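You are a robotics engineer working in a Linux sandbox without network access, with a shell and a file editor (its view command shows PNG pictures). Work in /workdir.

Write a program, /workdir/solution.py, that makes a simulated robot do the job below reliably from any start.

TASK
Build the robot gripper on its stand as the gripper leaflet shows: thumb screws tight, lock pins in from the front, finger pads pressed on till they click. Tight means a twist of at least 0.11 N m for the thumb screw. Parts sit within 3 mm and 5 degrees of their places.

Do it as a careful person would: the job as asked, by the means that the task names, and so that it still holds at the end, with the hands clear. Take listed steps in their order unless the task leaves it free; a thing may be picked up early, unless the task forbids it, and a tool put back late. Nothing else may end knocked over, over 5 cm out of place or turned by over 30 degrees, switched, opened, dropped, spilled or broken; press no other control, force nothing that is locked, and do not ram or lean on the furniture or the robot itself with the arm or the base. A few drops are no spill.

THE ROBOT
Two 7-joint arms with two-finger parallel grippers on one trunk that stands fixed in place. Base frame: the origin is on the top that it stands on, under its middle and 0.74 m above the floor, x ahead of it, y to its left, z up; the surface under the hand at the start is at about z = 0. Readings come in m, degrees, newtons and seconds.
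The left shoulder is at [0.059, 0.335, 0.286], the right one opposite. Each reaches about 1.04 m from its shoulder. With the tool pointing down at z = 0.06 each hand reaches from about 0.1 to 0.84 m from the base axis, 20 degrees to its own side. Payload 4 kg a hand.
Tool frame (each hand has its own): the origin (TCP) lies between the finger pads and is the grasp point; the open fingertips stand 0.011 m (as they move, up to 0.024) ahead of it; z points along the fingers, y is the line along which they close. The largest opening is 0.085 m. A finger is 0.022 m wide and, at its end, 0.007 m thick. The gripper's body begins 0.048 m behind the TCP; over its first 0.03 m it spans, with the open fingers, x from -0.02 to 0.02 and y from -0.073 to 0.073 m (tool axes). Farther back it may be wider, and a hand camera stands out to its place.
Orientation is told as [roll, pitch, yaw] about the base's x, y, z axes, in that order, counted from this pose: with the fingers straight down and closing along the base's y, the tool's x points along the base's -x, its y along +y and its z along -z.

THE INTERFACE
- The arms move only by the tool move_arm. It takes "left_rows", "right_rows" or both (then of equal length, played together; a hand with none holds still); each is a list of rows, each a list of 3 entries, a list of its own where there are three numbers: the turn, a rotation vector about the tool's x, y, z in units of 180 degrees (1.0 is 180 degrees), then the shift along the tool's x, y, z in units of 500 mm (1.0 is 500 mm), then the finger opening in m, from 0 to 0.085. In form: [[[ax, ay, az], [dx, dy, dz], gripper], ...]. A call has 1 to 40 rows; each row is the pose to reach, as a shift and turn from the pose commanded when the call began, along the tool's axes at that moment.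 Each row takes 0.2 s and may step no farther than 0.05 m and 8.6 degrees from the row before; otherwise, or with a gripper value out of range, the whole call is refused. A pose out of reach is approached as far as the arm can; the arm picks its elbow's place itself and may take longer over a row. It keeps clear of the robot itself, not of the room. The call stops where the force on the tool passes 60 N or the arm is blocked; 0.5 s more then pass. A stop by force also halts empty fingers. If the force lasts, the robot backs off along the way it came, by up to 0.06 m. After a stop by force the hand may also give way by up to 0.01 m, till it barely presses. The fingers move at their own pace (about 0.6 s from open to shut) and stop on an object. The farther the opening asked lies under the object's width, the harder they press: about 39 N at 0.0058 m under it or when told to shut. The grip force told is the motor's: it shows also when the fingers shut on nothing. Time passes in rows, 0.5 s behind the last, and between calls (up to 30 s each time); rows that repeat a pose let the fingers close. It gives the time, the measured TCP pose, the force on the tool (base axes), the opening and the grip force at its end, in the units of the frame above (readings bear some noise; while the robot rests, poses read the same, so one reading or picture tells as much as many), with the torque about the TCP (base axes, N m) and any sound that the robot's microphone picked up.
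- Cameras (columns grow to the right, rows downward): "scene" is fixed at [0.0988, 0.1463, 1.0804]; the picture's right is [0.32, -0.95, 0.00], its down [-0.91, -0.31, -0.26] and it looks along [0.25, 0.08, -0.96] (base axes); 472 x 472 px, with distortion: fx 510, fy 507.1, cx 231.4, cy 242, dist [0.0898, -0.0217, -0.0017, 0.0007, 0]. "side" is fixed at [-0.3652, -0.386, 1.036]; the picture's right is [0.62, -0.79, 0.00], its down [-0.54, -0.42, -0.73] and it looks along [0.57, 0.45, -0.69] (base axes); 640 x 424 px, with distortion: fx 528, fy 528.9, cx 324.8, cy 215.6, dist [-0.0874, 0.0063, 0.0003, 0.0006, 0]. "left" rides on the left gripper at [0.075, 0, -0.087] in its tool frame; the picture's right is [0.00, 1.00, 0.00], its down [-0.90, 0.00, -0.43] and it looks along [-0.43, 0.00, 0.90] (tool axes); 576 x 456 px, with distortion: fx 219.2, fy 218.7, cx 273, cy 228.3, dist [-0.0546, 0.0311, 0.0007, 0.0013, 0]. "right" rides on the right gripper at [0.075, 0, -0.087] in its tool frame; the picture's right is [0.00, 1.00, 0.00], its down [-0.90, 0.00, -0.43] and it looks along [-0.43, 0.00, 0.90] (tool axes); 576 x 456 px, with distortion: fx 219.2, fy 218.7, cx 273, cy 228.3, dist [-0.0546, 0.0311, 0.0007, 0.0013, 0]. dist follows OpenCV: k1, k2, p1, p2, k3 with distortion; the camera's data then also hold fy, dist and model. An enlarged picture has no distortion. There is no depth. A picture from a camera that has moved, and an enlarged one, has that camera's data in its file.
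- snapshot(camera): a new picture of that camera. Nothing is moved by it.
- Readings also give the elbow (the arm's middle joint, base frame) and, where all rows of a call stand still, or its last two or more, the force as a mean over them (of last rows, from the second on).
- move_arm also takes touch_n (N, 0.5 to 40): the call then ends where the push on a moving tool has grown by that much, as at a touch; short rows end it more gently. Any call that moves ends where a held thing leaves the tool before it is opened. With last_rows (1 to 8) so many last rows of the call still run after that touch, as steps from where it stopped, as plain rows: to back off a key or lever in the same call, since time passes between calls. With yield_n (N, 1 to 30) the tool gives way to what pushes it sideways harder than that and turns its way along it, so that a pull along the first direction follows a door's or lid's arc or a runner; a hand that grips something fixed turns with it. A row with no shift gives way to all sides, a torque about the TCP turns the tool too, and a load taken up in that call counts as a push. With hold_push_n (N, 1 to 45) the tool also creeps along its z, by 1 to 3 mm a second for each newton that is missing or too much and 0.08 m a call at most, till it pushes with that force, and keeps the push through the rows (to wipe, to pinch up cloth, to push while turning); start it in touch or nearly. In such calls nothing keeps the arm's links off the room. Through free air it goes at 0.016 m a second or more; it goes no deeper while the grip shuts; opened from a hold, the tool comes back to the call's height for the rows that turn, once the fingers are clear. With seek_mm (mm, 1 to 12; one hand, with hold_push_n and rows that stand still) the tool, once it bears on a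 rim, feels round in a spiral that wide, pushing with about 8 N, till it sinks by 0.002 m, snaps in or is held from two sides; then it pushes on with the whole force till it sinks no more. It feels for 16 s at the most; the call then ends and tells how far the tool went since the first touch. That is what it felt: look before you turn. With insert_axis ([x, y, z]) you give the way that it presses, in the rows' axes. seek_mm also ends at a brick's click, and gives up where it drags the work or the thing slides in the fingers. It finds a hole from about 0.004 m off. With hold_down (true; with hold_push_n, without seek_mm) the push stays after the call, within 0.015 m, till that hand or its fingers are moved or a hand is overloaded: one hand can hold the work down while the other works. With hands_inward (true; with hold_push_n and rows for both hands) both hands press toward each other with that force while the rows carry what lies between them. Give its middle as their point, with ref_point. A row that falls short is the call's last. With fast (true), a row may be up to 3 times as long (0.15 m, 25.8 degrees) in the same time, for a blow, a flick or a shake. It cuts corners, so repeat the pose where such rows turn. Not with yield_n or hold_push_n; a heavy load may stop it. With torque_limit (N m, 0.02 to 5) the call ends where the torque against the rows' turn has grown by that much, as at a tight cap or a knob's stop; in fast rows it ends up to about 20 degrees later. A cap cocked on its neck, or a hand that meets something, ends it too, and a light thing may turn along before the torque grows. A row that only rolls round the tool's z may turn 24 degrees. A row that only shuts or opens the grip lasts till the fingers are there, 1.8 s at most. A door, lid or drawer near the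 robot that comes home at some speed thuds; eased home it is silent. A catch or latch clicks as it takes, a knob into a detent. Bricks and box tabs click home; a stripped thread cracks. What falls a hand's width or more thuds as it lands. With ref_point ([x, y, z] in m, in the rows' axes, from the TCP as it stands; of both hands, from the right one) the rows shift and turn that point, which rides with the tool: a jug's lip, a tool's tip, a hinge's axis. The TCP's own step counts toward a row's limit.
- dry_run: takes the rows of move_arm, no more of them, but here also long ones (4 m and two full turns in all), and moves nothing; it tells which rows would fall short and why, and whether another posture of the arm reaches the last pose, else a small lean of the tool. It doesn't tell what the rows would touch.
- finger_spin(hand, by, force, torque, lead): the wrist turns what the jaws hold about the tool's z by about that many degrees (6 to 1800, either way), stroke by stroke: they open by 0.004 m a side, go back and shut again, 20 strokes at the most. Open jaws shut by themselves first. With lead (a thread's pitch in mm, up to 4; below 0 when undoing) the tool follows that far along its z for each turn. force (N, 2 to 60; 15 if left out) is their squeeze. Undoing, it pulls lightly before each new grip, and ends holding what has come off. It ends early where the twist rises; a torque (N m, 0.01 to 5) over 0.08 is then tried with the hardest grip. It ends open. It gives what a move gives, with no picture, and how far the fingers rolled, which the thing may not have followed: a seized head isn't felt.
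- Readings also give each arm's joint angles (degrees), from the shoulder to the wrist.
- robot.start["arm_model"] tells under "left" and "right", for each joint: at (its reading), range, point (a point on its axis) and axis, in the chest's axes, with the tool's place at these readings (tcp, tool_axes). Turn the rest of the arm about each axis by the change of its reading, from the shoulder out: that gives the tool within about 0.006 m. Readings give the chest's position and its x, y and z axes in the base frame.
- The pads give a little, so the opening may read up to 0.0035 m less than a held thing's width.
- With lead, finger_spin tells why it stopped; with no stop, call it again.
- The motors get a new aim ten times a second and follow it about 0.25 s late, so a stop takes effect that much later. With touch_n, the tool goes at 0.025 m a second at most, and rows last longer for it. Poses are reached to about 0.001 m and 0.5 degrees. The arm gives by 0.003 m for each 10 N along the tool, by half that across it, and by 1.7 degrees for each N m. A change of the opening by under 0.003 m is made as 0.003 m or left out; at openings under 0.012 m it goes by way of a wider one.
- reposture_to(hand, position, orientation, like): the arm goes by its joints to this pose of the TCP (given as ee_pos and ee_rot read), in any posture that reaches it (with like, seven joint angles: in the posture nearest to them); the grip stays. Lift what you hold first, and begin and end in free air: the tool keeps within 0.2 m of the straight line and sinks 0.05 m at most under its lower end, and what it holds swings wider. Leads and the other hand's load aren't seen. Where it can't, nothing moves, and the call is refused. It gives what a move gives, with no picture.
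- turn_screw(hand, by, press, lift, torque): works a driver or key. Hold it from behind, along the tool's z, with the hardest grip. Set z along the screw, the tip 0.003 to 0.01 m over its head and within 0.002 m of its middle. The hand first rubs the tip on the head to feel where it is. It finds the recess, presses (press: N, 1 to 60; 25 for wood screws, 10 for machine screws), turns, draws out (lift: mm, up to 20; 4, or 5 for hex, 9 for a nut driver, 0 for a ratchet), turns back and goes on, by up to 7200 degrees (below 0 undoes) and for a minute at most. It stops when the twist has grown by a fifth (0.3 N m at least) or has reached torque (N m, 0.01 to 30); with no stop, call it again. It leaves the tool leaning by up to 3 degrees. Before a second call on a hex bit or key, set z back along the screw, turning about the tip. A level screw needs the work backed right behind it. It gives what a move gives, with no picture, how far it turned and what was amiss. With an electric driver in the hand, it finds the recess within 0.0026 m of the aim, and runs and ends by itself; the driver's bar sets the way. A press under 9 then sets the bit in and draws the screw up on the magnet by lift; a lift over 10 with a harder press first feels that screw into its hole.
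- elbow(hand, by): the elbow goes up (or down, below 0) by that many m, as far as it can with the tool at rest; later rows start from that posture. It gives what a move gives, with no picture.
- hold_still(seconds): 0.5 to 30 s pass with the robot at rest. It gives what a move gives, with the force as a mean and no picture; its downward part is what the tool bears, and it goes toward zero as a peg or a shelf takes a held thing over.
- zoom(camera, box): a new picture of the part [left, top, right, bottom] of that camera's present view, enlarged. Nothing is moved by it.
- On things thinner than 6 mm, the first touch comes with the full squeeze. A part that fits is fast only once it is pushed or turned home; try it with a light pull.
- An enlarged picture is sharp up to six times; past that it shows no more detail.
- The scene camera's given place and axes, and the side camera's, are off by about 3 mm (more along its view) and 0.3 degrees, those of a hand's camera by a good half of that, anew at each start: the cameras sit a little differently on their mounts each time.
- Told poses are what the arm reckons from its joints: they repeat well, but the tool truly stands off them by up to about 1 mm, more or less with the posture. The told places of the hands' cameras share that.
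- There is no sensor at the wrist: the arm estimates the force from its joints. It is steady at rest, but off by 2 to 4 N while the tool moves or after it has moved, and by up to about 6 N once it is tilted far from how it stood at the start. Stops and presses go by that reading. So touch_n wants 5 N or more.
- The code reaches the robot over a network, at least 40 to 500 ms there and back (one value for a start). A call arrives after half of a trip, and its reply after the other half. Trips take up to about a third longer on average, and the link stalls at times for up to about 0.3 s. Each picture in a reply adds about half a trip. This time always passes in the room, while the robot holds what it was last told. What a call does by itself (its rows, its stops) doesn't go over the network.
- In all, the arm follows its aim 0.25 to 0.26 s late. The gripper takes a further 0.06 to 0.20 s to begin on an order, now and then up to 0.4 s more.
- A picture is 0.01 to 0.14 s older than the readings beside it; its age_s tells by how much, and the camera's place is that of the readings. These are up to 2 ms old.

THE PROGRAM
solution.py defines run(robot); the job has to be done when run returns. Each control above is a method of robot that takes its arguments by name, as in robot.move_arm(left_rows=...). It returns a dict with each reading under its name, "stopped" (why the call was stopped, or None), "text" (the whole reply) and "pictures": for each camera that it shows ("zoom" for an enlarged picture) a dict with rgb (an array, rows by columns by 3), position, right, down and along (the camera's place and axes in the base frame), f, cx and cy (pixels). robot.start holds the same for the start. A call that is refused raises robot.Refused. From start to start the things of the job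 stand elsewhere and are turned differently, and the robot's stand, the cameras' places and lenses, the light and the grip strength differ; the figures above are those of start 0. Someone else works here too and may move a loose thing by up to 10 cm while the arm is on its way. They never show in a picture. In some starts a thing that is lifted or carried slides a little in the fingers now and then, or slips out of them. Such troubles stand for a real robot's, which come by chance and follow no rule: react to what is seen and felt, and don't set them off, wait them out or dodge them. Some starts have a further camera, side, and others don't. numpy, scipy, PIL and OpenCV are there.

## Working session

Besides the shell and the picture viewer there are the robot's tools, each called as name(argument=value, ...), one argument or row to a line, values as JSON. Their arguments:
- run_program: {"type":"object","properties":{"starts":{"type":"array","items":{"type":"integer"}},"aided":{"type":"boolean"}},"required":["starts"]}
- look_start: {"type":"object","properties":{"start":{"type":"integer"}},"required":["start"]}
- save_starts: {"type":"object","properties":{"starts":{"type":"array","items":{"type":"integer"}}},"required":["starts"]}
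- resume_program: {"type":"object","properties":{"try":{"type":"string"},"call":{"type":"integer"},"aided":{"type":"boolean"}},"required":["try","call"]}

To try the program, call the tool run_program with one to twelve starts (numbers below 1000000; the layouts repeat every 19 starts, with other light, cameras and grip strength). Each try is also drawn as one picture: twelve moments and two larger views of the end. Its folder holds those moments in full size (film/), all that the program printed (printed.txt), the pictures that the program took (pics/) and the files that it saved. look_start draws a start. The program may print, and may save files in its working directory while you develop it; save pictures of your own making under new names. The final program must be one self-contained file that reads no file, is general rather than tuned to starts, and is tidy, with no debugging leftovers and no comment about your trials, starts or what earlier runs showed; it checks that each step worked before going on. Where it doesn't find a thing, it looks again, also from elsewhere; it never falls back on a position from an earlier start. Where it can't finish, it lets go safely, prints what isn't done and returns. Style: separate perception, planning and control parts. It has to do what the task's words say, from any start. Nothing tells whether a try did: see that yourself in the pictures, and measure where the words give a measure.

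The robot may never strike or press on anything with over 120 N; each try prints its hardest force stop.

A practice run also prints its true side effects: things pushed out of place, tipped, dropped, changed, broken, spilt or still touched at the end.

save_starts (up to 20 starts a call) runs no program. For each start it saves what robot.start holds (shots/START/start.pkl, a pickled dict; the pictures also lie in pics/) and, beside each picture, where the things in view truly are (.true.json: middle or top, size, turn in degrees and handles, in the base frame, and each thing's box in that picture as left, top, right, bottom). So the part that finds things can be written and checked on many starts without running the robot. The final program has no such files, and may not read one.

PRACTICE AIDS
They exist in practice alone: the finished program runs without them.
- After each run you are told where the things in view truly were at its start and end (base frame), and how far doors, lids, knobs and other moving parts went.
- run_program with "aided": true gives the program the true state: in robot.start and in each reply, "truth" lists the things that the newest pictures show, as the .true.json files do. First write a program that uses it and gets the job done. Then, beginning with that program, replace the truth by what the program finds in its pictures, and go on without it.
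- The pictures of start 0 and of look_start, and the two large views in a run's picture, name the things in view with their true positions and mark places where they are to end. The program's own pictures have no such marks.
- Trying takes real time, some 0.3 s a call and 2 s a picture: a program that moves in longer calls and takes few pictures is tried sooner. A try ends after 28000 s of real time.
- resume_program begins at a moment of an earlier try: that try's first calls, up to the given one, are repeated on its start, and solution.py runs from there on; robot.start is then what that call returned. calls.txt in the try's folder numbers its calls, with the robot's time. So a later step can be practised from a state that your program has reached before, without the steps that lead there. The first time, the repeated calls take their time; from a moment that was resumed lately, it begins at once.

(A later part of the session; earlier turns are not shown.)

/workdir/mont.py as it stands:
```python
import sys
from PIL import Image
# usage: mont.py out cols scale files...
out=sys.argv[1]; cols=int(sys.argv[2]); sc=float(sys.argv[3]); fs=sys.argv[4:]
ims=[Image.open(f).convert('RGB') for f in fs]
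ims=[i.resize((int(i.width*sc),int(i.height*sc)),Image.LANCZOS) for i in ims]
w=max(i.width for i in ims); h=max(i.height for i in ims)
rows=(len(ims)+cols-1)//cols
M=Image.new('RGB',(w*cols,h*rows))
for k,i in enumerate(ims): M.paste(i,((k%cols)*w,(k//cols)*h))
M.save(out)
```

View /workdir/tmp/a.png

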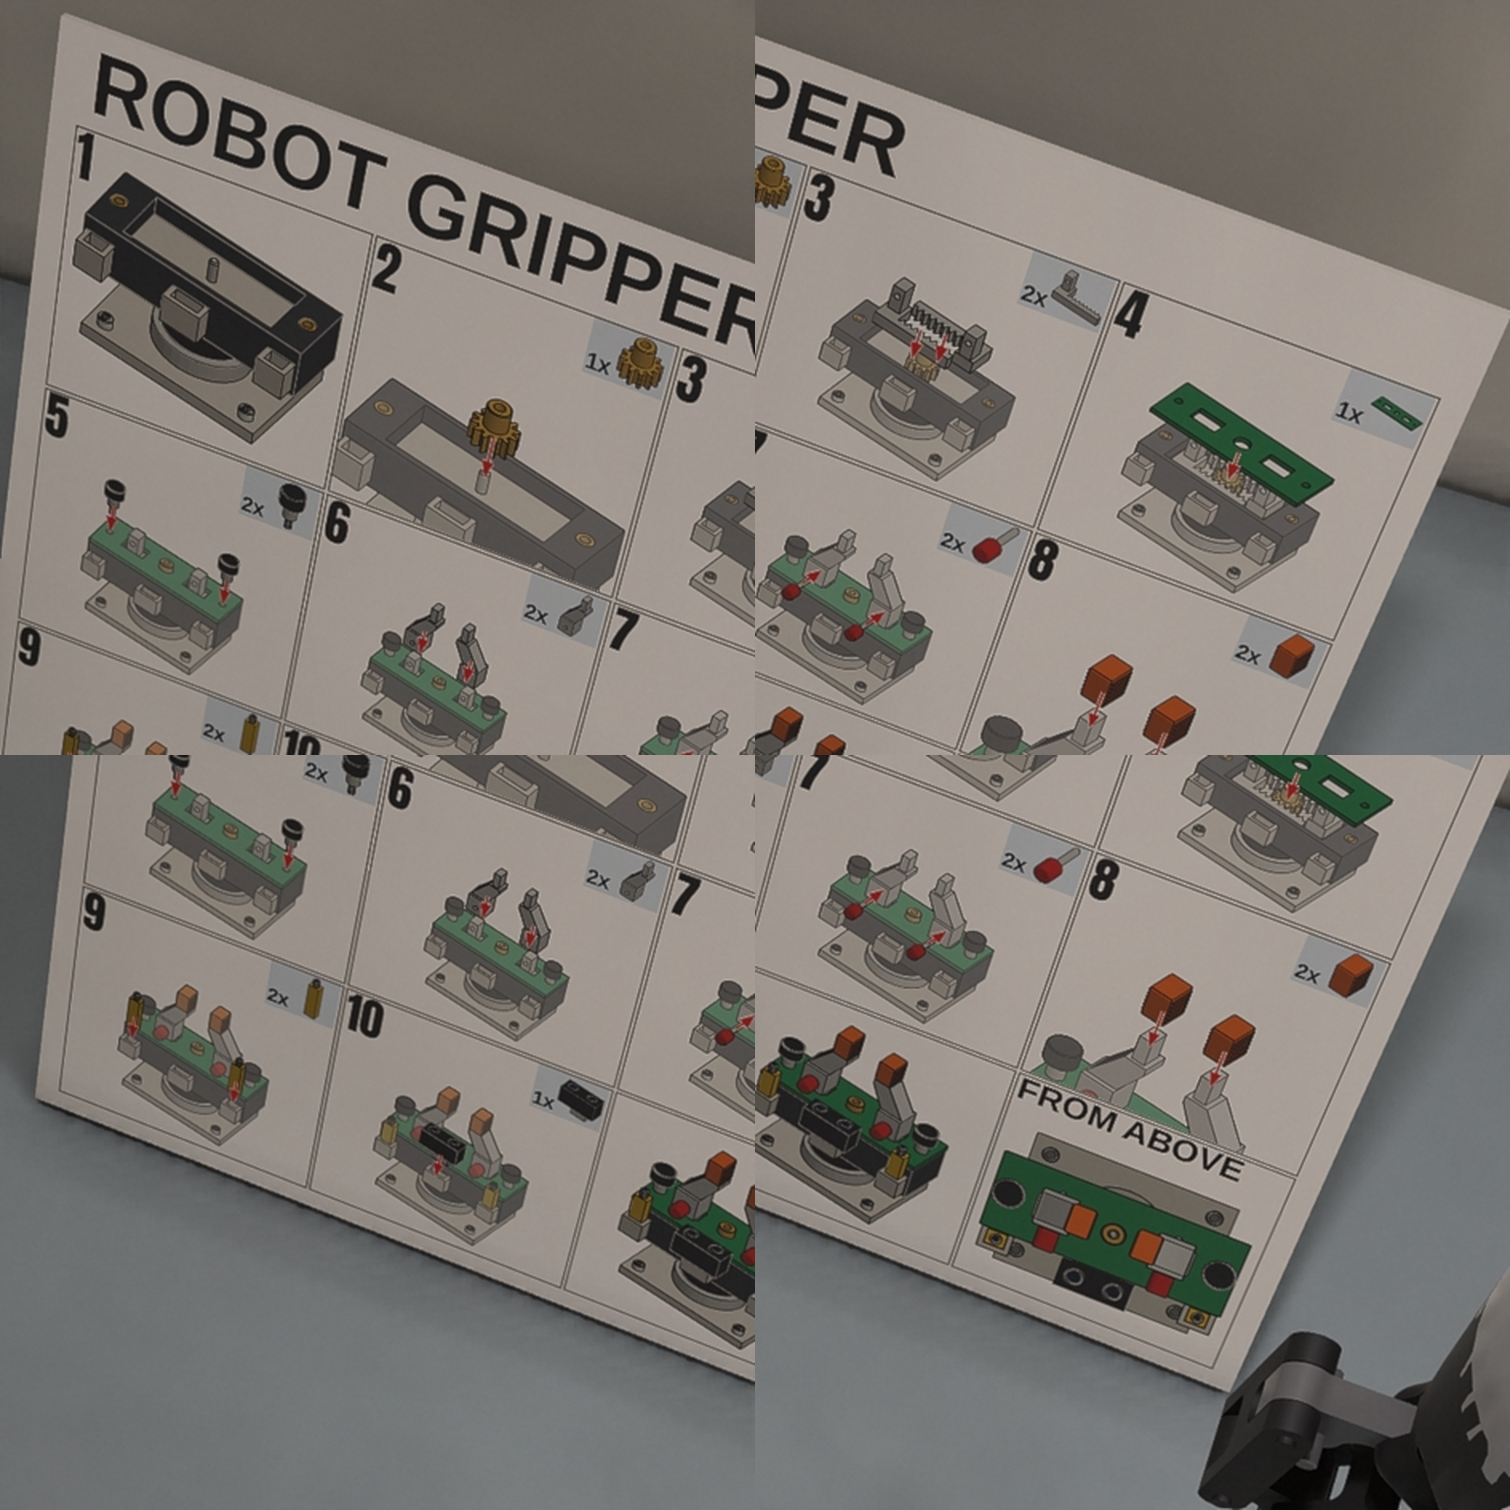

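View /workdir/tmp/b.png

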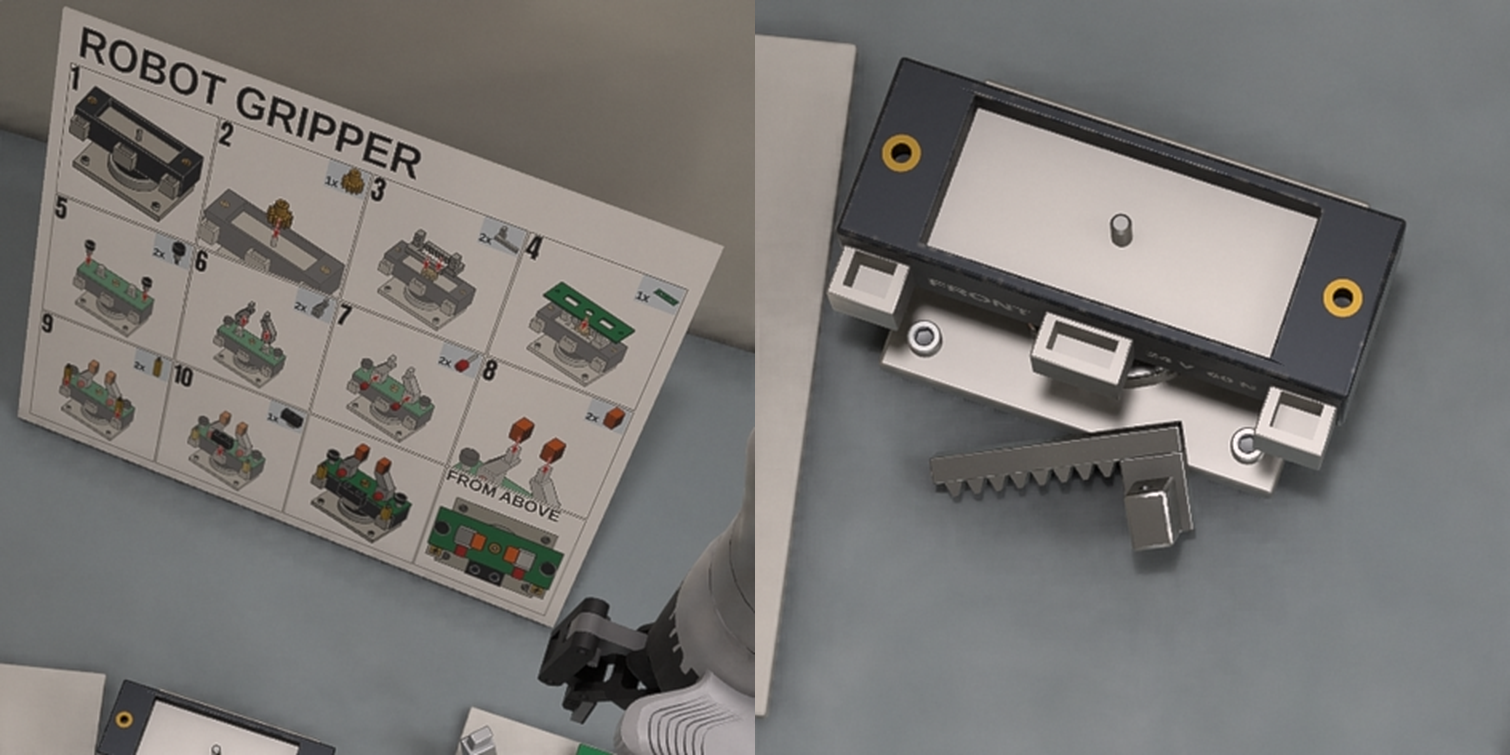

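```bash
cd /workdir; python3 mont.py tmp/a.png 4 1.0 shots/{0,1,2,3,4,5,6,7,8,9,10,11}/pics/000_scene.png; python3 mont.py tmp/b.png 4 1.0 shots/{12,13,14,15,16,17,18}/pics/000_scene.png
python3 - <<'E'
import json,glob,pickle
for s in range(19):
    print('---',s)
    seen={}
    for f in sorted(glob.glob(f'shots/{s}/pics/*.true.json')):
        for t in json.load(open(f))['things']:
            seen[(t['name'],tuple(t['centre']))]=t
    print('; '.join(f"{t['name'].split()[-1]} {t['centre']} y{t['yaw']:.0f} t{t['tilt']}" for k,t in sorted(seen.items())))
E
```

```text
--- 0
pad [0.232, 0.372, 0.019] y-77 t0; pad [0.302, -0.098, 0.019] y65 t0; cover [0.428, -0.043, 0.019] y-91 t0; finger [0.327, 0.562, 0.042] y-77 t0; finger [0.415, 0.092, 0.042] y45 t0; pinion [0.228, 0.676, 0.012] y-72 t0; rack [0.29, 0.257, 0.019] y115 t22; rack [0.533, 0.571, 0.018] y80 t0; sensor [0.299, 0.375, 0.033] y-77 t0; sensor [0.363, -0.092, 0.033] y-91 t0; pin [0.209, 0.519, 0.026] y-77 t91; pin [0.309, 0.07, 0.026] y-91 t91; board [0.36, -0.01, 0.018] y-91 t0; screw [0.288, 0.426, 0.027] y103 t0; screw [0.364, -0.04, 0.027] y89 t0; camera [0.223, -0.012, 0.01] y179 t90
--- 1
pad [0.137, 0.048, 0.019] y-93 t0; pad [0.226, 0.525, 0.019] y-90 t0; cover [0.269, 0.078, 0.019] y-93 t0; finger [0.288, 0.209, 0.042] y-111 t0; finger [0.36, 0.689, 0.042] y-90 t0; pinion [0.493, 0.63, 0.012] y163 t0; rack [0.147, 0.577, 0.018] y-97 t0; rack [0.2, 0.332, 0.018] y111 t0; sensor [0.202, 0.032, 0.033] y-93 t0; sensor [0.292, 0.513, 0.033] y-90 t0; board [0.288, 0.595, 0.018] y-90 t0; pin [0.156, 0.196, 0.026] y-93 t91; pin [0.236, 0.674, 0.026] y-90 t91; screw [0.205, 0.084, 0.027] y87 t0; screw [0.292, 0.565, 0.027] y90 t0; camera [0.18, 0.39, 0.01] y34 t90
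--- 2
pad [0.292, -0.227, 0.019] y-96 t0; pad [0.298, 0.282, 0.019] y131 t0; cover [0.425, -0.204, 0.019] y-96 t0; finger [0.439, 0.426, 0.042] y-94 t0; finger [0.456, -0.094, 0.042] y89 t0; leaflet [0.638, 0.065, 0.133] y-93 t0; pinion [0.241, 0.094, 0.012] y-60 t0; rack [0.173, 0.222, 0.018] y-130 t0; rack [0.448, 0.156, 0.018] y-158 t0; sensor [0.356, -0.246, 0.033] y-96 t0; sensor [0.359, 0.255, 0.033] y-94 t0; pin [0.315, 0.419, 0.026] y-94 t91; pin [0.318, -0.08, 0.026] y-96 t91; screw [0.362, -0.195, 0.027] y84 t0; screw [0.363, 0.306, 0.027] y86 t0; camera [0.099, 0.101, 0.01] y-147 t90
--- 3
pad [0.308, 0.198, 0.019] y-86 t0; pad [0.319, -0.227, 0.019] y-81 t0; cover [0.441, -0.169, 0.019] y-81 t0; finger [0.425, -0.044, 0.042] y-81 t0; finger [0.44, 0.337, 0.042] y-57 t0; pinion [0.569, 0.441, 0.012] y-174 t0; rack [0.078, 0.204, 0.018] y153 t0; rack [0.253, 0.075, 0.018] y-152 t0; sensor [0.374, 0.19, 0.033] y-86 t0; sensor [0.386, -0.229, 0.033] y-81 t0; pin [0.305, -0.078, 0.026] y-81 t91; pin [0.308, 0.347, 0.026] y-86 t91; board [0.369, -0.148, 0.018] y-81 t0; screw [0.371, 0.242, 0.027] y94 t0; screw [0.377, -0.177, 0.027] y99 t0; camera [0.472, 0.128, 0.01] y-175 t90
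--- 4
pad [0.226, 0.475, 0.019] y-90 t0; pad [0.265, 0.035, 0.019] y-127 t0; cover [0.378, 0.068, 0.019] y-85 t0; finger [0.353, 0.208, 0.042] y-27 t0; finger [0.36, 0.639, 0.042] y-90 t0; pinion [0.499, 0.545, 0.012] y63 t0; rack [0.05, 0.551, 0.018] y-120 t0; rack [0.254, -0.106, 0.018] y130 t0; sensor [0.292, 0.463, 0.033] y-90 t0; sensor [0.318, 0.013, 0.033] y-85 t0; pin [0.236, 0.624, 0.026] y-90 t91; pin [0.249, 0.169, 0.026] y-85 t91; board [0.307, 0.094, 0.018] y-85 t0; screw [0.241, 0.597, 0.018] y147 t90; screw [0.314, 0.065, 0.027] y95 t0; camera [0.361, 0.383, 0.016] y-135 t98
--- 5
pad [0.216, 0.206, 0.019] y-113 t0; pad [0.269, -0.311, 0.019] y-134 t0; cover [0.369, -0.246, 0.019] y-60 t0; finger [0.324, -0.145, 0.042] y174 t0; finger [0.343, 0.363, 0.042] y-84 t0; pinion [0.463, 0.356, 0.012] y-150 t0; rack [0.076, 0.181, 0.018] y-177 t0; rack [0.098, 0.004, 0.018] y134 t0; sensor [0.292, 0.181, 0.033] y-84 t0; sensor [0.339, -0.321, 0.033] y-60 t0; board [0.281, 0.262, 0.018] y-84 t0; pin [0.209, -0.211, 0.026] y-60 t91; pin [0.221, 0.335, 0.026] y-84 t91; screw [0.287, 0.232, 0.027] y96 t0; screw [0.303, -0.232, 0.018] y31 t90; camera [0.375, 0.071, 0.01] y-52 t63
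--- 6
pad [0.211, -0.32, 0.019] y155 t0; pad [0.275, 0.119, 0.019] y113 t0; cover [0.322, -0.314, 0.019] y-97 t0; finger [0.341, -0.189, 0.042] y-97 t0; finger [0.383, 0.297, 0.042] y-62 t0; leaflet [0.614, -0.013, 0.133] y-74 t0; pinion [0.275, 0.031, 0.012] y-60 t0; rack [0.183, -0.098, 0.018] y166 t0; rack [0.568, 0.288, 0.018] y39 t0; sensor [0.252, -0.356, 0.033] y-97 t0; sensor [0.336, 0.135, 0.033] y-78 t0; pin [0.217, -0.189, 0.026] y-97 t91; pin [0.248, 0.281, 0.026] y-78 t91; screw [0.259, -0.304, 0.027] y83 t0; screw [0.325, 0.186, 0.027] y102 t0; camera [0.148, -0.246, 0.016] y-139 t99
--- 7
pad [0.304, -0.278, 0.019] y-84 t0; pad [0.306, 0.243, 0.019] y45 t0; cover [0.43, -0.227, 0.019] y-84 t0; finger [0.429, -0.092, 0.042] y152 t0; finger [0.44, 0.381, 0.042] y-91 t0; pinion [0.448, 0.199, 0.02] y84 t0; rack [0.155, 0.074, 0.018] y156 t0; rack [0.24, 0.086, 0.018] y-112 t0; sensor [0.368, 0.206, 0.033] y-91 t0; sensor [0.371, -0.283, 0.033] y-84 t0; board [0.366, 0.288, 0.018] y-91 t0; pin [0.298, -0.129, 0.026] y-84 t91; pin [0.316, 0.368, 0.026] y-91 t91; screw [0.366, -0.231, 0.027] y96 t0; screw [0.369, 0.258, 0.027] y89 t0; camera [0.482, 0.003, 0.01] y120 t90
--- 8
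pad [0.289, -0.255, 0.019] y-99 t0; pad [0.29, 0.214, 0.019] y-88 t0; cover [0.424, -0.238, 0.019] y-99 t0; finger [0.399, 0.391, 0.042] y-31 t0; finger [0.448, -0.114, 0.042] y-99 t0; pinion [0.195, 0.276, 0.012] y-104 t0; rack [0.139, 0.2, 0.018] y163 t0; rack [0.165, -0.213, 0.018] y-138 t0; sensor [0.353, -0.277, 0.033] y-99 t0; sensor [0.357, 0.204, 0.033] y-88 t0; board [0.349, 0.286, 0.018] y-88 t0; pin [0.294, 0.363, 0.026] y-88 t91; pin [0.324, -0.109, 0.026] y-99 t91; screw [0.293, 0.255, 0.026] y-14 t180; screw [0.361, -0.226, 0.027] y81 t0; camera [0.264, -0.332, 0.01] y107 t90
--- 9
pad [0.149, 0.045, 0.019] y6 t0; pad [0.209, -0.452, 0.019] y-86 t0; cover [0.336, -0.405, 0.019] y-86 t0; finger [0.293, 0.185, 0.042] y-95 t0; finger [0.349, -0.277, 0.042] y155 t0; leaflet [0.644, -0.075, 0.133] y-85 t0; pinion [0.163, -0.01, 0.02] y-11 t0; rack [0.211, -0.138, 0.018] y-74 t0; rack [0.422, 0.002, 0.018] y-122 t0; sensor [0.21, 0.015, 0.033] y-95 t0; sensor [0.275, -0.459, 0.033] y-86 t0; pin [0.168, 0.18, 0.026] y-95 t91; pin [0.209, -0.302, 0.026] y-86 t91; screw [0.214, 0.067, 0.027] y85 t0; screw [0.272, -0.407, 0.027] y94 t0; camera [0.508, -0.17, 0.01] y95 t90
--- 10
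pad [0.207, -0.189, 0.019] y-68 t0; pad [0.289, 0.209, 0.019] y88 t0; cover [0.312, -0.105, 0.019] y-68 t0; finger [0.268, 0.014, 0.042] y-68 t0; finger [0.402, 0.365, 0.042] y29 t0; leaflet [0.594, -0.064, 0.133] y-93 t0; pinion [0.23, 0.276, 0.017] y131 t35; rack [0.281, 0.141, 0.018] y174 t0; rack [0.346, 0.494, 0.018] y132 t0; sensor [0.272, -0.175, 0.033] y-68 t0; sensor [0.342, 0.213, 0.033] y-90 t0; pin [0.159, -0.048, 0.026] y-68 t91; pin [0.286, 0.374, 0.026] y-90 t91; screw [0.253, -0.127, 0.027] y112 t0; screw [0.342, 0.265, 0.027] y90 t0; camera [0.262, 0.069, 0.01] y0 t90
--- 11
pad [0.269, 0.192, 0.019] y-89 t0; pad [0.297, -0.28, 0.019] y-95 t0; cover [0.43, -0.255, 0.019] y-95 t0; finger [0.39, 0.346, 0.042] y-67 t0; finger [0.446, -0.129, 0.042] y-95 t0; leaflet [0.626, 0.096, 0.133] y-89 t0; pinion [0.473, 0.28, 0.012] y91 t0; rack [0.156, 0.024, 0.018] y29 t0; rack [0.271, 0.126, 0.024] y96 t10; sensor [0.335, 0.182, 0.033] y-89 t0; sensor [0.362, -0.298, 0.033] y-95 t0; pin [0.276, 0.342, 0.026] y-89 t91; pin [0.321, -0.133, 0.026] y-95 t91; screw [0.334, 0.234, 0.027] y91 t0; screw [0.366, -0.247, 0.027] y85 t0; camera [0.271, -0.02, 0.01] y88 t90
--- 12
pad [0.163, 0.53, 0.019] y-30 t0; pad [0.221, 0.052, 0.019] y-101 t0; cover [0.356, 0.064, 0.019] y-101 t0; finger [0.367, 0.191, 0.042] y-16 t0; finger [0.379, 0.615, 0.042] y-118 t0; pinion [0.199, 0.289, 0.012] y-6 t0; rack [0.284, 0.43, 0.023] y95 t25; rack [0.394, -0.084, 0.018] y129 t0; sensor [0.235, 0.492, 0.033] y-118 t0; sensor [0.283, 0.027, 0.033] y-101 t0; board [0.27, 0.566, 0.018] y-118 t0; pin [0.259, 0.196, 0.026] y-101 t91; pin [0.262, 0.66, 0.026] y-118 t91; screw [0.26, 0.538, 0.027] y62 t0; screw [0.293, 0.078, 0.027] y79 t0; camera [0.479, 0.061, 0.01] y-55 t90
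--- 13
pad [0.246, -0.134, 0.019] y-57 t0; pad [0.302, 0.358, 0.019] y-93 t0; cover [0.335, -0.031, 0.019] y-57 t0; finger [0.246, 0.062, 0.042] y21 t0; finger [0.427, 0.482, 0.042] y-126 t0; pinion [0.186, 0.275, 0.012] y14 t0; rack [0.374, 0.624, 0.018] y92 t0; rack [0.439, 0.214, 0.022] y-153 t7; sensor [0.308, -0.108, 0.033] y-57 t0; sensor [0.367, 0.342, 0.033] y-93 t0; pin [0.174, -0.003, 0.026] y-57 t91; pin [0.32, 0.506, 0.026] y-93 t91; board [0.26, -0.041, 0.018] y-57 t0; screw [0.28, -0.064, 0.027] y123 t0; screw [0.37, 0.394, 0.027] y87 t0; camera [0.213, 0.123, 0.01] y30 t90
--- 14
pad [0.165, 0.042, 0.019] y-166 t0; pad [0.265, -0.464, 0.019] y-93 t0; cover [0.396, -0.432, 0.019] y-93 t0; finger [0.27, 0.207, 0.042] y-81 t0; finger [0.425, -0.303, 0.042] y1 t0; leaflet [0.615, -0.21, 0.133] y-82 t0; pinion [0.252, -0.105, 0.012] y-151 t0; rack [0.153, -0.165, 0.018] y-92 t0; rack [0.56, 0.109, 0.018] y65 t0; sensor [0.231, 0.022, 0.033] y-81 t0; sensor [0.33, -0.479, 0.033] y-93 t0; pin [0.15, 0.172, 0.026] y-81 t91; pin [0.282, -0.315, 0.026] y-93 t91; screw [0.223, 0.073, 0.027] y99 t0; screw [0.333, -0.427, 0.027] y87 t0; camera [0.255, -0.173, 0.01] y-121 t90
--- 15
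pad [0.203, 0.209, 0.019] y42 t0; pad [0.216, -0.27, 0.019] y-93 t0; cover [0.348, -0.239, 0.019] y-93 t0; finger [0.329, 0.346, 0.042] y-129 t0; finger [0.359, -0.113, 0.042] y-93 t0; leaflet [0.521, 0.096, 0.133] y-94 t0; pinion [0.315, 0.222, 0.02] y-116 t0; rack [0.064, 0.219, 0.018] y-56 t0; rack [0.119, -0.007, 0.018] y-171 t0; sensor [0.274, 0.191, 0.033] y-85 t0; sensor [0.281, -0.286, 0.033] y-93 t0; pin [0.205, 0.347, 0.026] y-85 t91; pin [0.234, -0.122, 0.026] y-93 t91; screw [0.27, 0.243, 0.027] y95 t0; screw [0.284, -0.234, 0.027] y87 t0; camera [0.147, -0.208, 0.01] y145 t90
--- 16
pad [0.184, 0.012, 0.019] y-77 t0; pad [0.287, -0.437, 0.019] y-89 t0; cover [0.417, -0.398, 0.019] y-89 t0; finger [0.277, 0.202, 0.042] y-77 t0; finger [0.42, -0.271, 0.042] y-89 t0; leaflet [0.618, -0.037, 0.133] y-80 t0; pinion [0.265, -0.099, 0.012] y116 t0; rack [0.322, 0.12, 0.026] y-87 t0; rack [0.511, -0.38, 0.018] y-104 t0; sensor [0.251, 0.015, 0.033] y-77 t0; sensor [0.353, -0.448, 0.033] y-89 t0; pin [0.16, 0.159, 0.026] y-77 t91; pin [0.296, -0.288, 0.026] y-89 t91; screw [0.239, 0.066, 0.027] y103 t0; screw [0.334, -0.393, 0.026] y152 t0; camera [0.17, -0.17, 0.01] y-127 t90
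--- 17
pad [0.287, 0.081, 0.019] y70 t0; pad [0.307, 0.553, 0.019] y-98 t0; cover [0.418, 0.092, 0.019] y-97 t0; finger [0.438, 0.217, 0.042] y-97 t0; finger [0.452, 0.669, 0.042] y161 t0; pinion [0.282, 0.718, 0.016] y105 t24; rack [0.14, 0.419, 0.018] y-108 t0; rack [0.46, 0.596, 0.026] y-125 t0; sensor [0.348, 0.05, 0.033] y-97 t0; sensor [0.371, 0.531, 0.033] y-98 t0; pin [0.313, 0.217, 0.026] y-97 t91; pin [0.338, 0.699, 0.026] y-98 t91; board [0.354, 0.132, 0.018] y-97 t0; screw [0.355, 0.102, 0.027] y83 t0; screw [0.396, 0.563, 0.026] y-163 t0; camera [0.17, 0.118, 0.01] y8 t90
--- 18
pad [0.186, 0.109, 0.019] y-100 t0; pad [0.223, -0.309, 0.019] y-93 t0; cover [0.355, -0.278, 0.019] y-93 t0; finger [0.325, 0.206, 0.042] y-107 t0; finger [0.365, -0.152, 0.042] y-93 t0; leaflet [0.53, -0.115, 0.133] y-96 t0; pinion [0.346, 0.348, 0.012] y77 t0; rack [0.097, 0.078, 0.018] y106 t0; rack [0.182, 0.365, 0.018] y70 t0; sensor [0.249, 0.086, 0.033] y-100 t0; sensor [0.288, -0.324, 0.033] y-93 t0; pin [0.222, 0.254, 0.026] y-100 t91; pin [0.241, -0.16, 0.026] y-93 t91; screw [0.258, 0.137, 0.027] y80 t0; screw [0.291, -0.272, 0.027] y87 t0; camera [0.191, -0.44, 0.01] y-87 t90
```

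View /workdir/tmp/a.png

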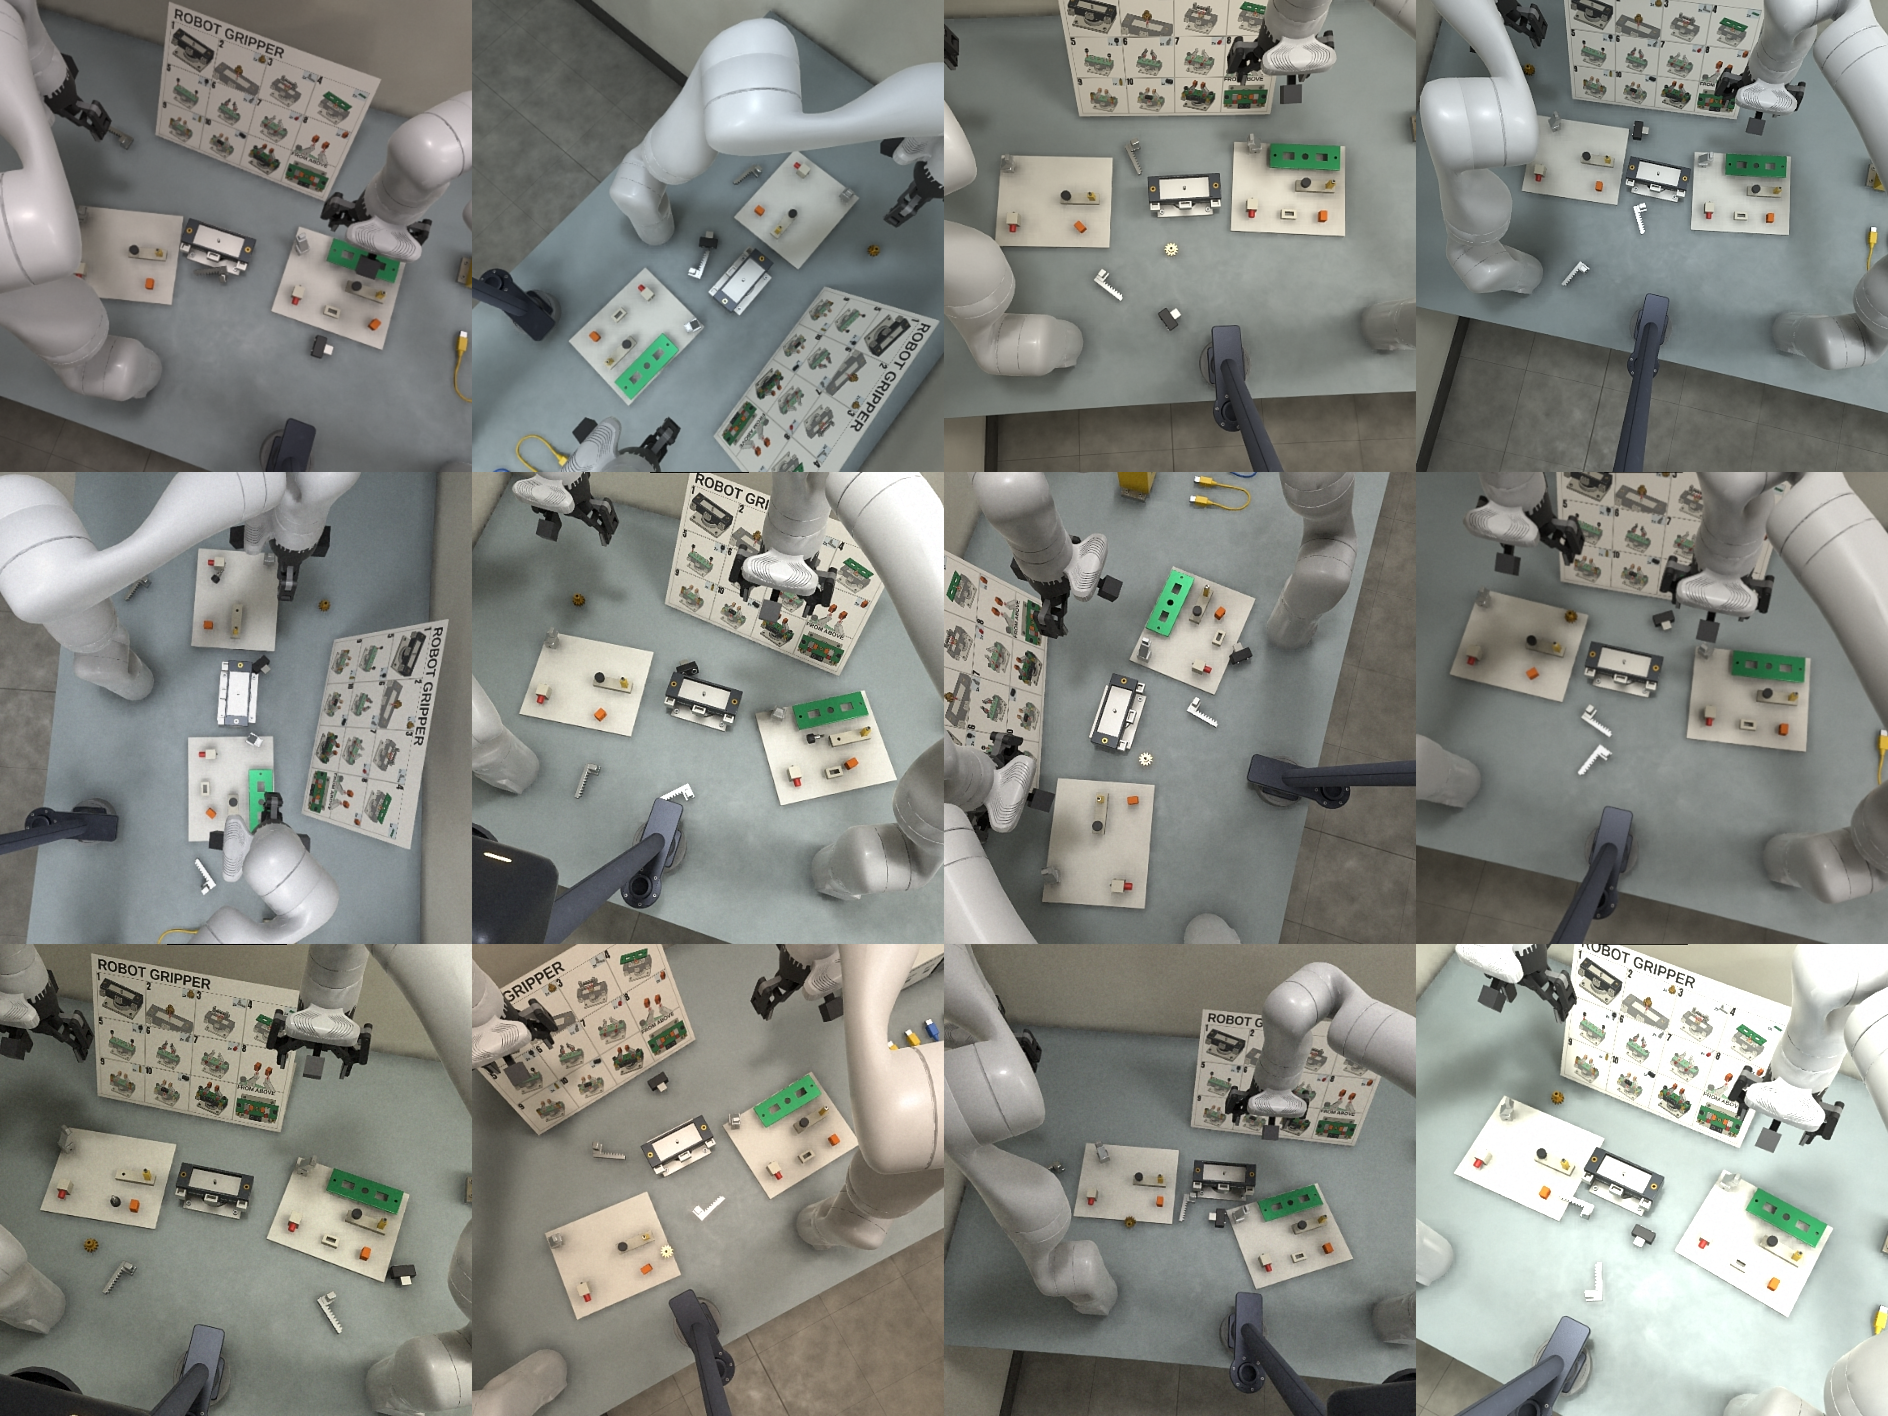

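View /workdir/tmp/b.png

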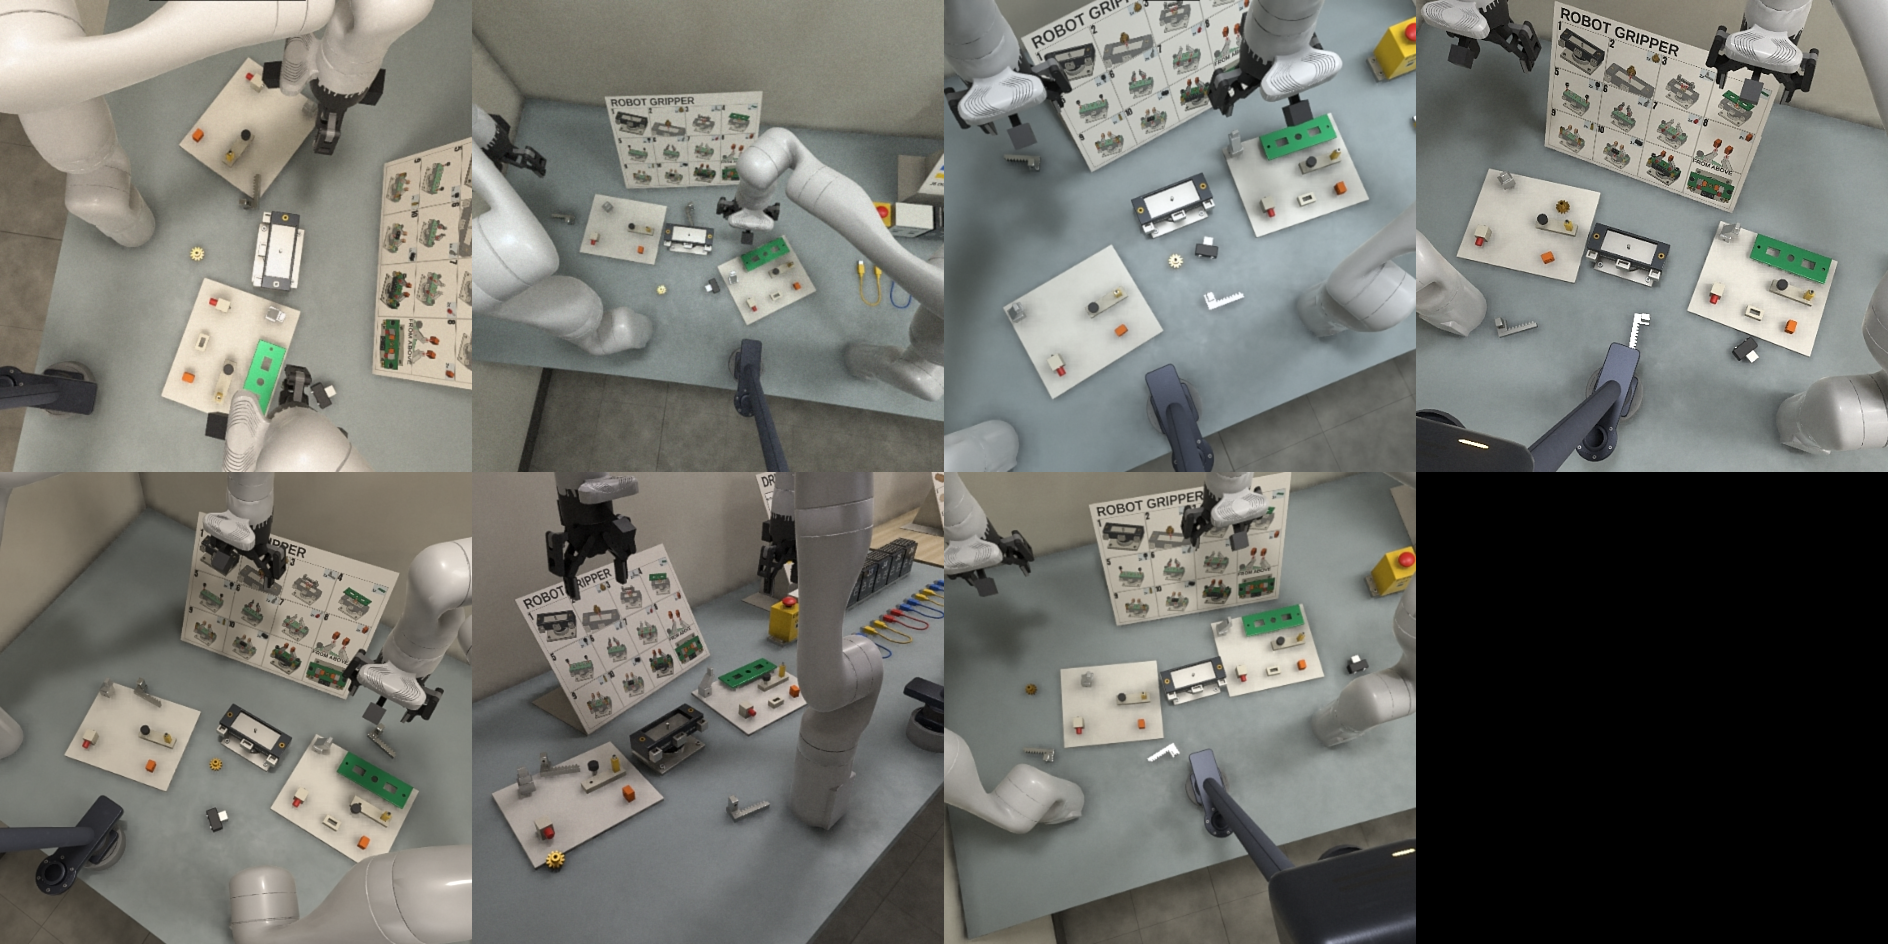

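```bash
cd /workdir; cat > solution.py <<'E'
import numpy as np, time, os
from scipy.spatial.transform import Rotation as Rot
R0=np.diag([-1.,1,-1])
def rpy(r): return Rot.from_euler('xyz',r,degrees=True).as_matrix()@R0
class A:
    def __init__(s,robot):
        s.r=robot; s.last=robot.start
    def pose(s,h): return np.array(s.last[h+'_ee_pos']),rpy(s.last[h+'_ee_rot'])
    def go(s,h,p,R,g=0.085,**k):
        p0,Ra=s.pose(h)
        d=Ra.T@(np.array(p)-p0); w=Rot.from_matrix(Ra.T@R).as_rotvec()
        n=int(max(1,np.ceil(np.linalg.norm(d)/0.045),np.ceil(np.degrees(np.linalg.norm(w))/8)))
        rows=[[list(w*i/n/np.pi),list(d*i/n/0.5),g] for i in range(1,n+1)]
        t=time.time()
        s.last=s.r.move_arm(**{h+'_rows':rows},**k)
        print('move',time.time()-t,list(s.last['pictures'].keys()),np.round((s.pose(h)[0]-p)*1000,2),s.last['stopped'])
        return s.last
def run(robot):
    print(os.getcwd(),os.listdir('.'),os.path.exists('/workdir/mont.py'), os.cpu_count(), dir(robot))
    a=A(robot)
    r=a.go('right',[0.36,0.05,0.25],rpy([0,0,0]))
    print(r['text'])
    print({k:v for k,v in r.items() if k not in('text','pictures','truth')})
    r=a.go('right',[0.36,0.05,0.15],rpy([0,0,0]))
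    t=time.time(); r=robot.snapshot(camera='right'); print('snap',time.time()-t,r.keys()); print(r['text'])
    t=time.time(); r=robot.zoom(camera='right',box=[173,50,373,208]); print('zoom',time.time()-t,r.keys()); print(r['text'])
    t=time.time(); r=robot.dry_run(right_rows=[[[0,0,0.5],[0,0,0],0.085],[[0,0,1.0],[0,0,0],0.085],[[0,0,1.0],[-2,0,0],0.085]]); print('dry',time.time()-t,r.keys()); print(r['text'])
    t=time.time(); r=robot.hold_still(seconds=0.5); print('hold',time.time()-t,r.keys()); print(r['text'])
    t=time.time(); r=robot.reposture_to(hand='right',position=[0.36,0.05,0.2],orientation=[0,0,90]); print('rep',time.time()-t,r.keys()); print(r['text'])
    import inspect
    for n in ['move_arm','zoom','reposture_to']:
        try: print(n,inspect.signature(getattr(robot,n)))
        except Exception as e: print(e)
E
```

```text
(no output)
```

run_program(
  starts=[2],
)

```text
start 2: the program ran to its end; ended at 19 s after 7 calls; force stops 0; side effects: none; picture: runs/003_start2/film.png
truly, at the start (base frame, m): jaw rack middle [0.173, 0.222, 0.018], turned -130.0 degrees; gripper finger middle [0.439, 0.426, 0.042], turned -94.0 degrees; lock pin middle [0.315, 0.419, 0.026], turned -94.0 degrees; jaw sensor middle [0.359, 0.255, 0.033], turned -94.0 degrees; jaw rack middle [0.448, 0.156, 0.018], turned -158.0 degrees; gripper finger middle [0.456, -0.094, 0.042], turned 89.0 degrees; lock pin middle [0.318, -0.08, 0.026], turned -96.0 degrees; jaw sensor middle [0.356, -0.246, 0.033], turned -96.0 degrees; jaw pinion middle [0.241, 0.094, 0.012], turned -60.0 degrees; gripper cover middle [0.425, -0.204, 0.019], turned -96.0 degrees; wrist camera middle [0.099, 0.101, 0.01], turned -147.0 degrees; finger pad middle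 [0.298, 0.282, 0.019], turned 131.0 degrees; thumb screw middle [0.363, 0.306, 0.027], turned 86.0 degrees; finger pad middle [0.292, -0.227, 0.019], turned -96.0 degrees; thumb screw middle [0.362, -0.195, 0.027], turned 84.0 degrees; gripper leaflet middle [0.638, 0.065, 0.133], turned -93.0 degrees
truly, at the end (base frame, m): jaw rack middle [0.173, 0.222, 0.018], turned -130.0 degrees; gripper finger middle [0.439, 0.426, 0.042], turned -94.0 degrees; lock pin middle [0.315, 0.419, 0.026], turned -94.0 degrees; jaw sensor middle [0.359, 0.255, 0.033], turned -94.0 degrees; jaw rack middle [0.448, 0.156, 0.018], turned -158.0 degrees; gripper finger middle [0.456, -0.094, 0.042], turned 89.0 degrees; lock pin middle [0.318, -0.08, 0.026], turned -96.0 degrees; jaw sensor middle [0.356, -0.246, 0.033], turned -96.0 degrees; jaw pinion middle [0.241, 0.094, 0.012], turned -60.0 degrees; gripper cover middle [0.425, -0.204, 0.019], turned -96.0 degrees; wrist camera middle [0.099, 0.101, 0.01], turned -147.0 degrees; finger pad middle [0.298, 0.282, 0.019], turned 131.0 degrees; thumb screw middle [0.363, 0.306, 0.027], turned 86.0 degrees; finger pad middle [0.292, -0.227, 0.019], turned -96.0 degrees; thumb screw middle [0.362, -0.195, 0.027], turned 84.0 degrees; right parts board middle [0.361, -0.164, 0.018], turned -96.0 degrees
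 'text', 'right hand would fall short', 'pictures'])
right hand would fall short: row 3 (row 3: joint 4 at its end (1 is at the shoulder); short by 0.692 m and 0.0 degrees; no clear posture reaches the last pose from here)
hold 0.9546072483062744 dict_keys(['stopped', 'text', 'time', 'left_ee_pos', 'left_ee_rot', 'left_force', 'left_mean force', 'left_ft_torque', 'left_width', 'left_gripper_force', 'left_joint angles', 'left_elbow', 'right_ee_pos', 'right_ee_rot', 'right_force', 'right_mean force', 'right_ft_torque', 'right_width', 'right_gripper_force', 'right_joint angles', 'right_elbow', 'chest position', 'chest axes', 'pictures'])
time: 5.6
left_ee_pos: [0.5011, 0.4644, 0.3363]
left_ee_rot: [0.0, 0.0, 0.0]
left_force: [0.0, 0.1, 0.2]
left_mean force: [0.03, 0.11, 0.2]
left_ft_torque: [-0.04, 0.03, -0.01]
left_width: 0.0852
left_gripper_force: 0.1
left_joint angles: [5.4, 22.2, 34.7, 76.4, -12.5, 85.1, -151.6]
left_elbow: [0.2231, 0.3209, 0.674]
right_ee_pos: [0.3605, 0.05, 0.1503]
right_ee_rot: [0.0, -0.1, 0.0]
right_force: [-0.3, -1.0, 1.2]
right_mean force: [-0.34, -1.01, 1.2]
right_ft_torque: [0.18, 0.02, 0.0]
right_width: 0.0852
right_gripper_force: 0.2
right_joint angles: [39.9, 34.2, -18.2, 91.9, 12.3, 55.8, 117.8]
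right_elbow: [0.244, -0.1841, 0.6349]
chest position: [-0.0001, 0.0001, 0.2858]
chest axes: [[1.0, 0.0, 0.0], [0.0, 1.0, 0.0], [0.0, 0.0, 1.0]]
rep 8.560719728469849 dict_keys(['stopped', 'text', 'time', 'left_ee_pos', 'left_ee_rot', 'left_force', 'left_ft_torque', 'left_width', 'left_gripper_force', 'left_joint angles', 'left_elbow', 'right_ee_pos', 'right_ee_rot', 'right_force', 'right_ft_torque', 'right_width', 'right_gripper_force', 'right_joint angles', 'right_elbow', 'chest position', 'chest axes', 'pictures'])
time: 18.5
left_ee_pos: [0.5011, 0.4644, 0.3363]
left_ee_rot: [0.0, 0.0, 0.0]
left_force: [0.1, 0.1, 0.2]
left_ft_torque: [-0.06, 0.04, 0.0]
left_width: 0.0852
left_gripper_force: 0.1
left_joint angles: [5.4, 22.2, 34.8, 76.4, -12.5, 85.1, -151.6]
left_elbow: [0.2231, 0.3209, 0.674]
right_ee_pos: [0.3595, 0.0499, 0.2002]
right_ee_rot: [0.1, 0.0, 90.0]
right_force: [0.7, -1.0, 0.3]
right_ft_torque: [0.29, 0.19, -0.02]
right_width: 0.0852
right_gripper_force: 0.1
right_joint angles: [79.6, 34.0, 45.5, 89.3, -25.5, 67.7, -119.1]
right_elbow: [0.11, -0.0961, 0.6319]
chest position: [-0.0001, 0.0001, 0.2858]
chest axes: [[1.0, 0.0, 0.0], [0.0, 1.0, 0.0], [0.0, 0.0, 1.0]]
move_arm (**given)
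zoom (**given)
reposture_to (**given)
```

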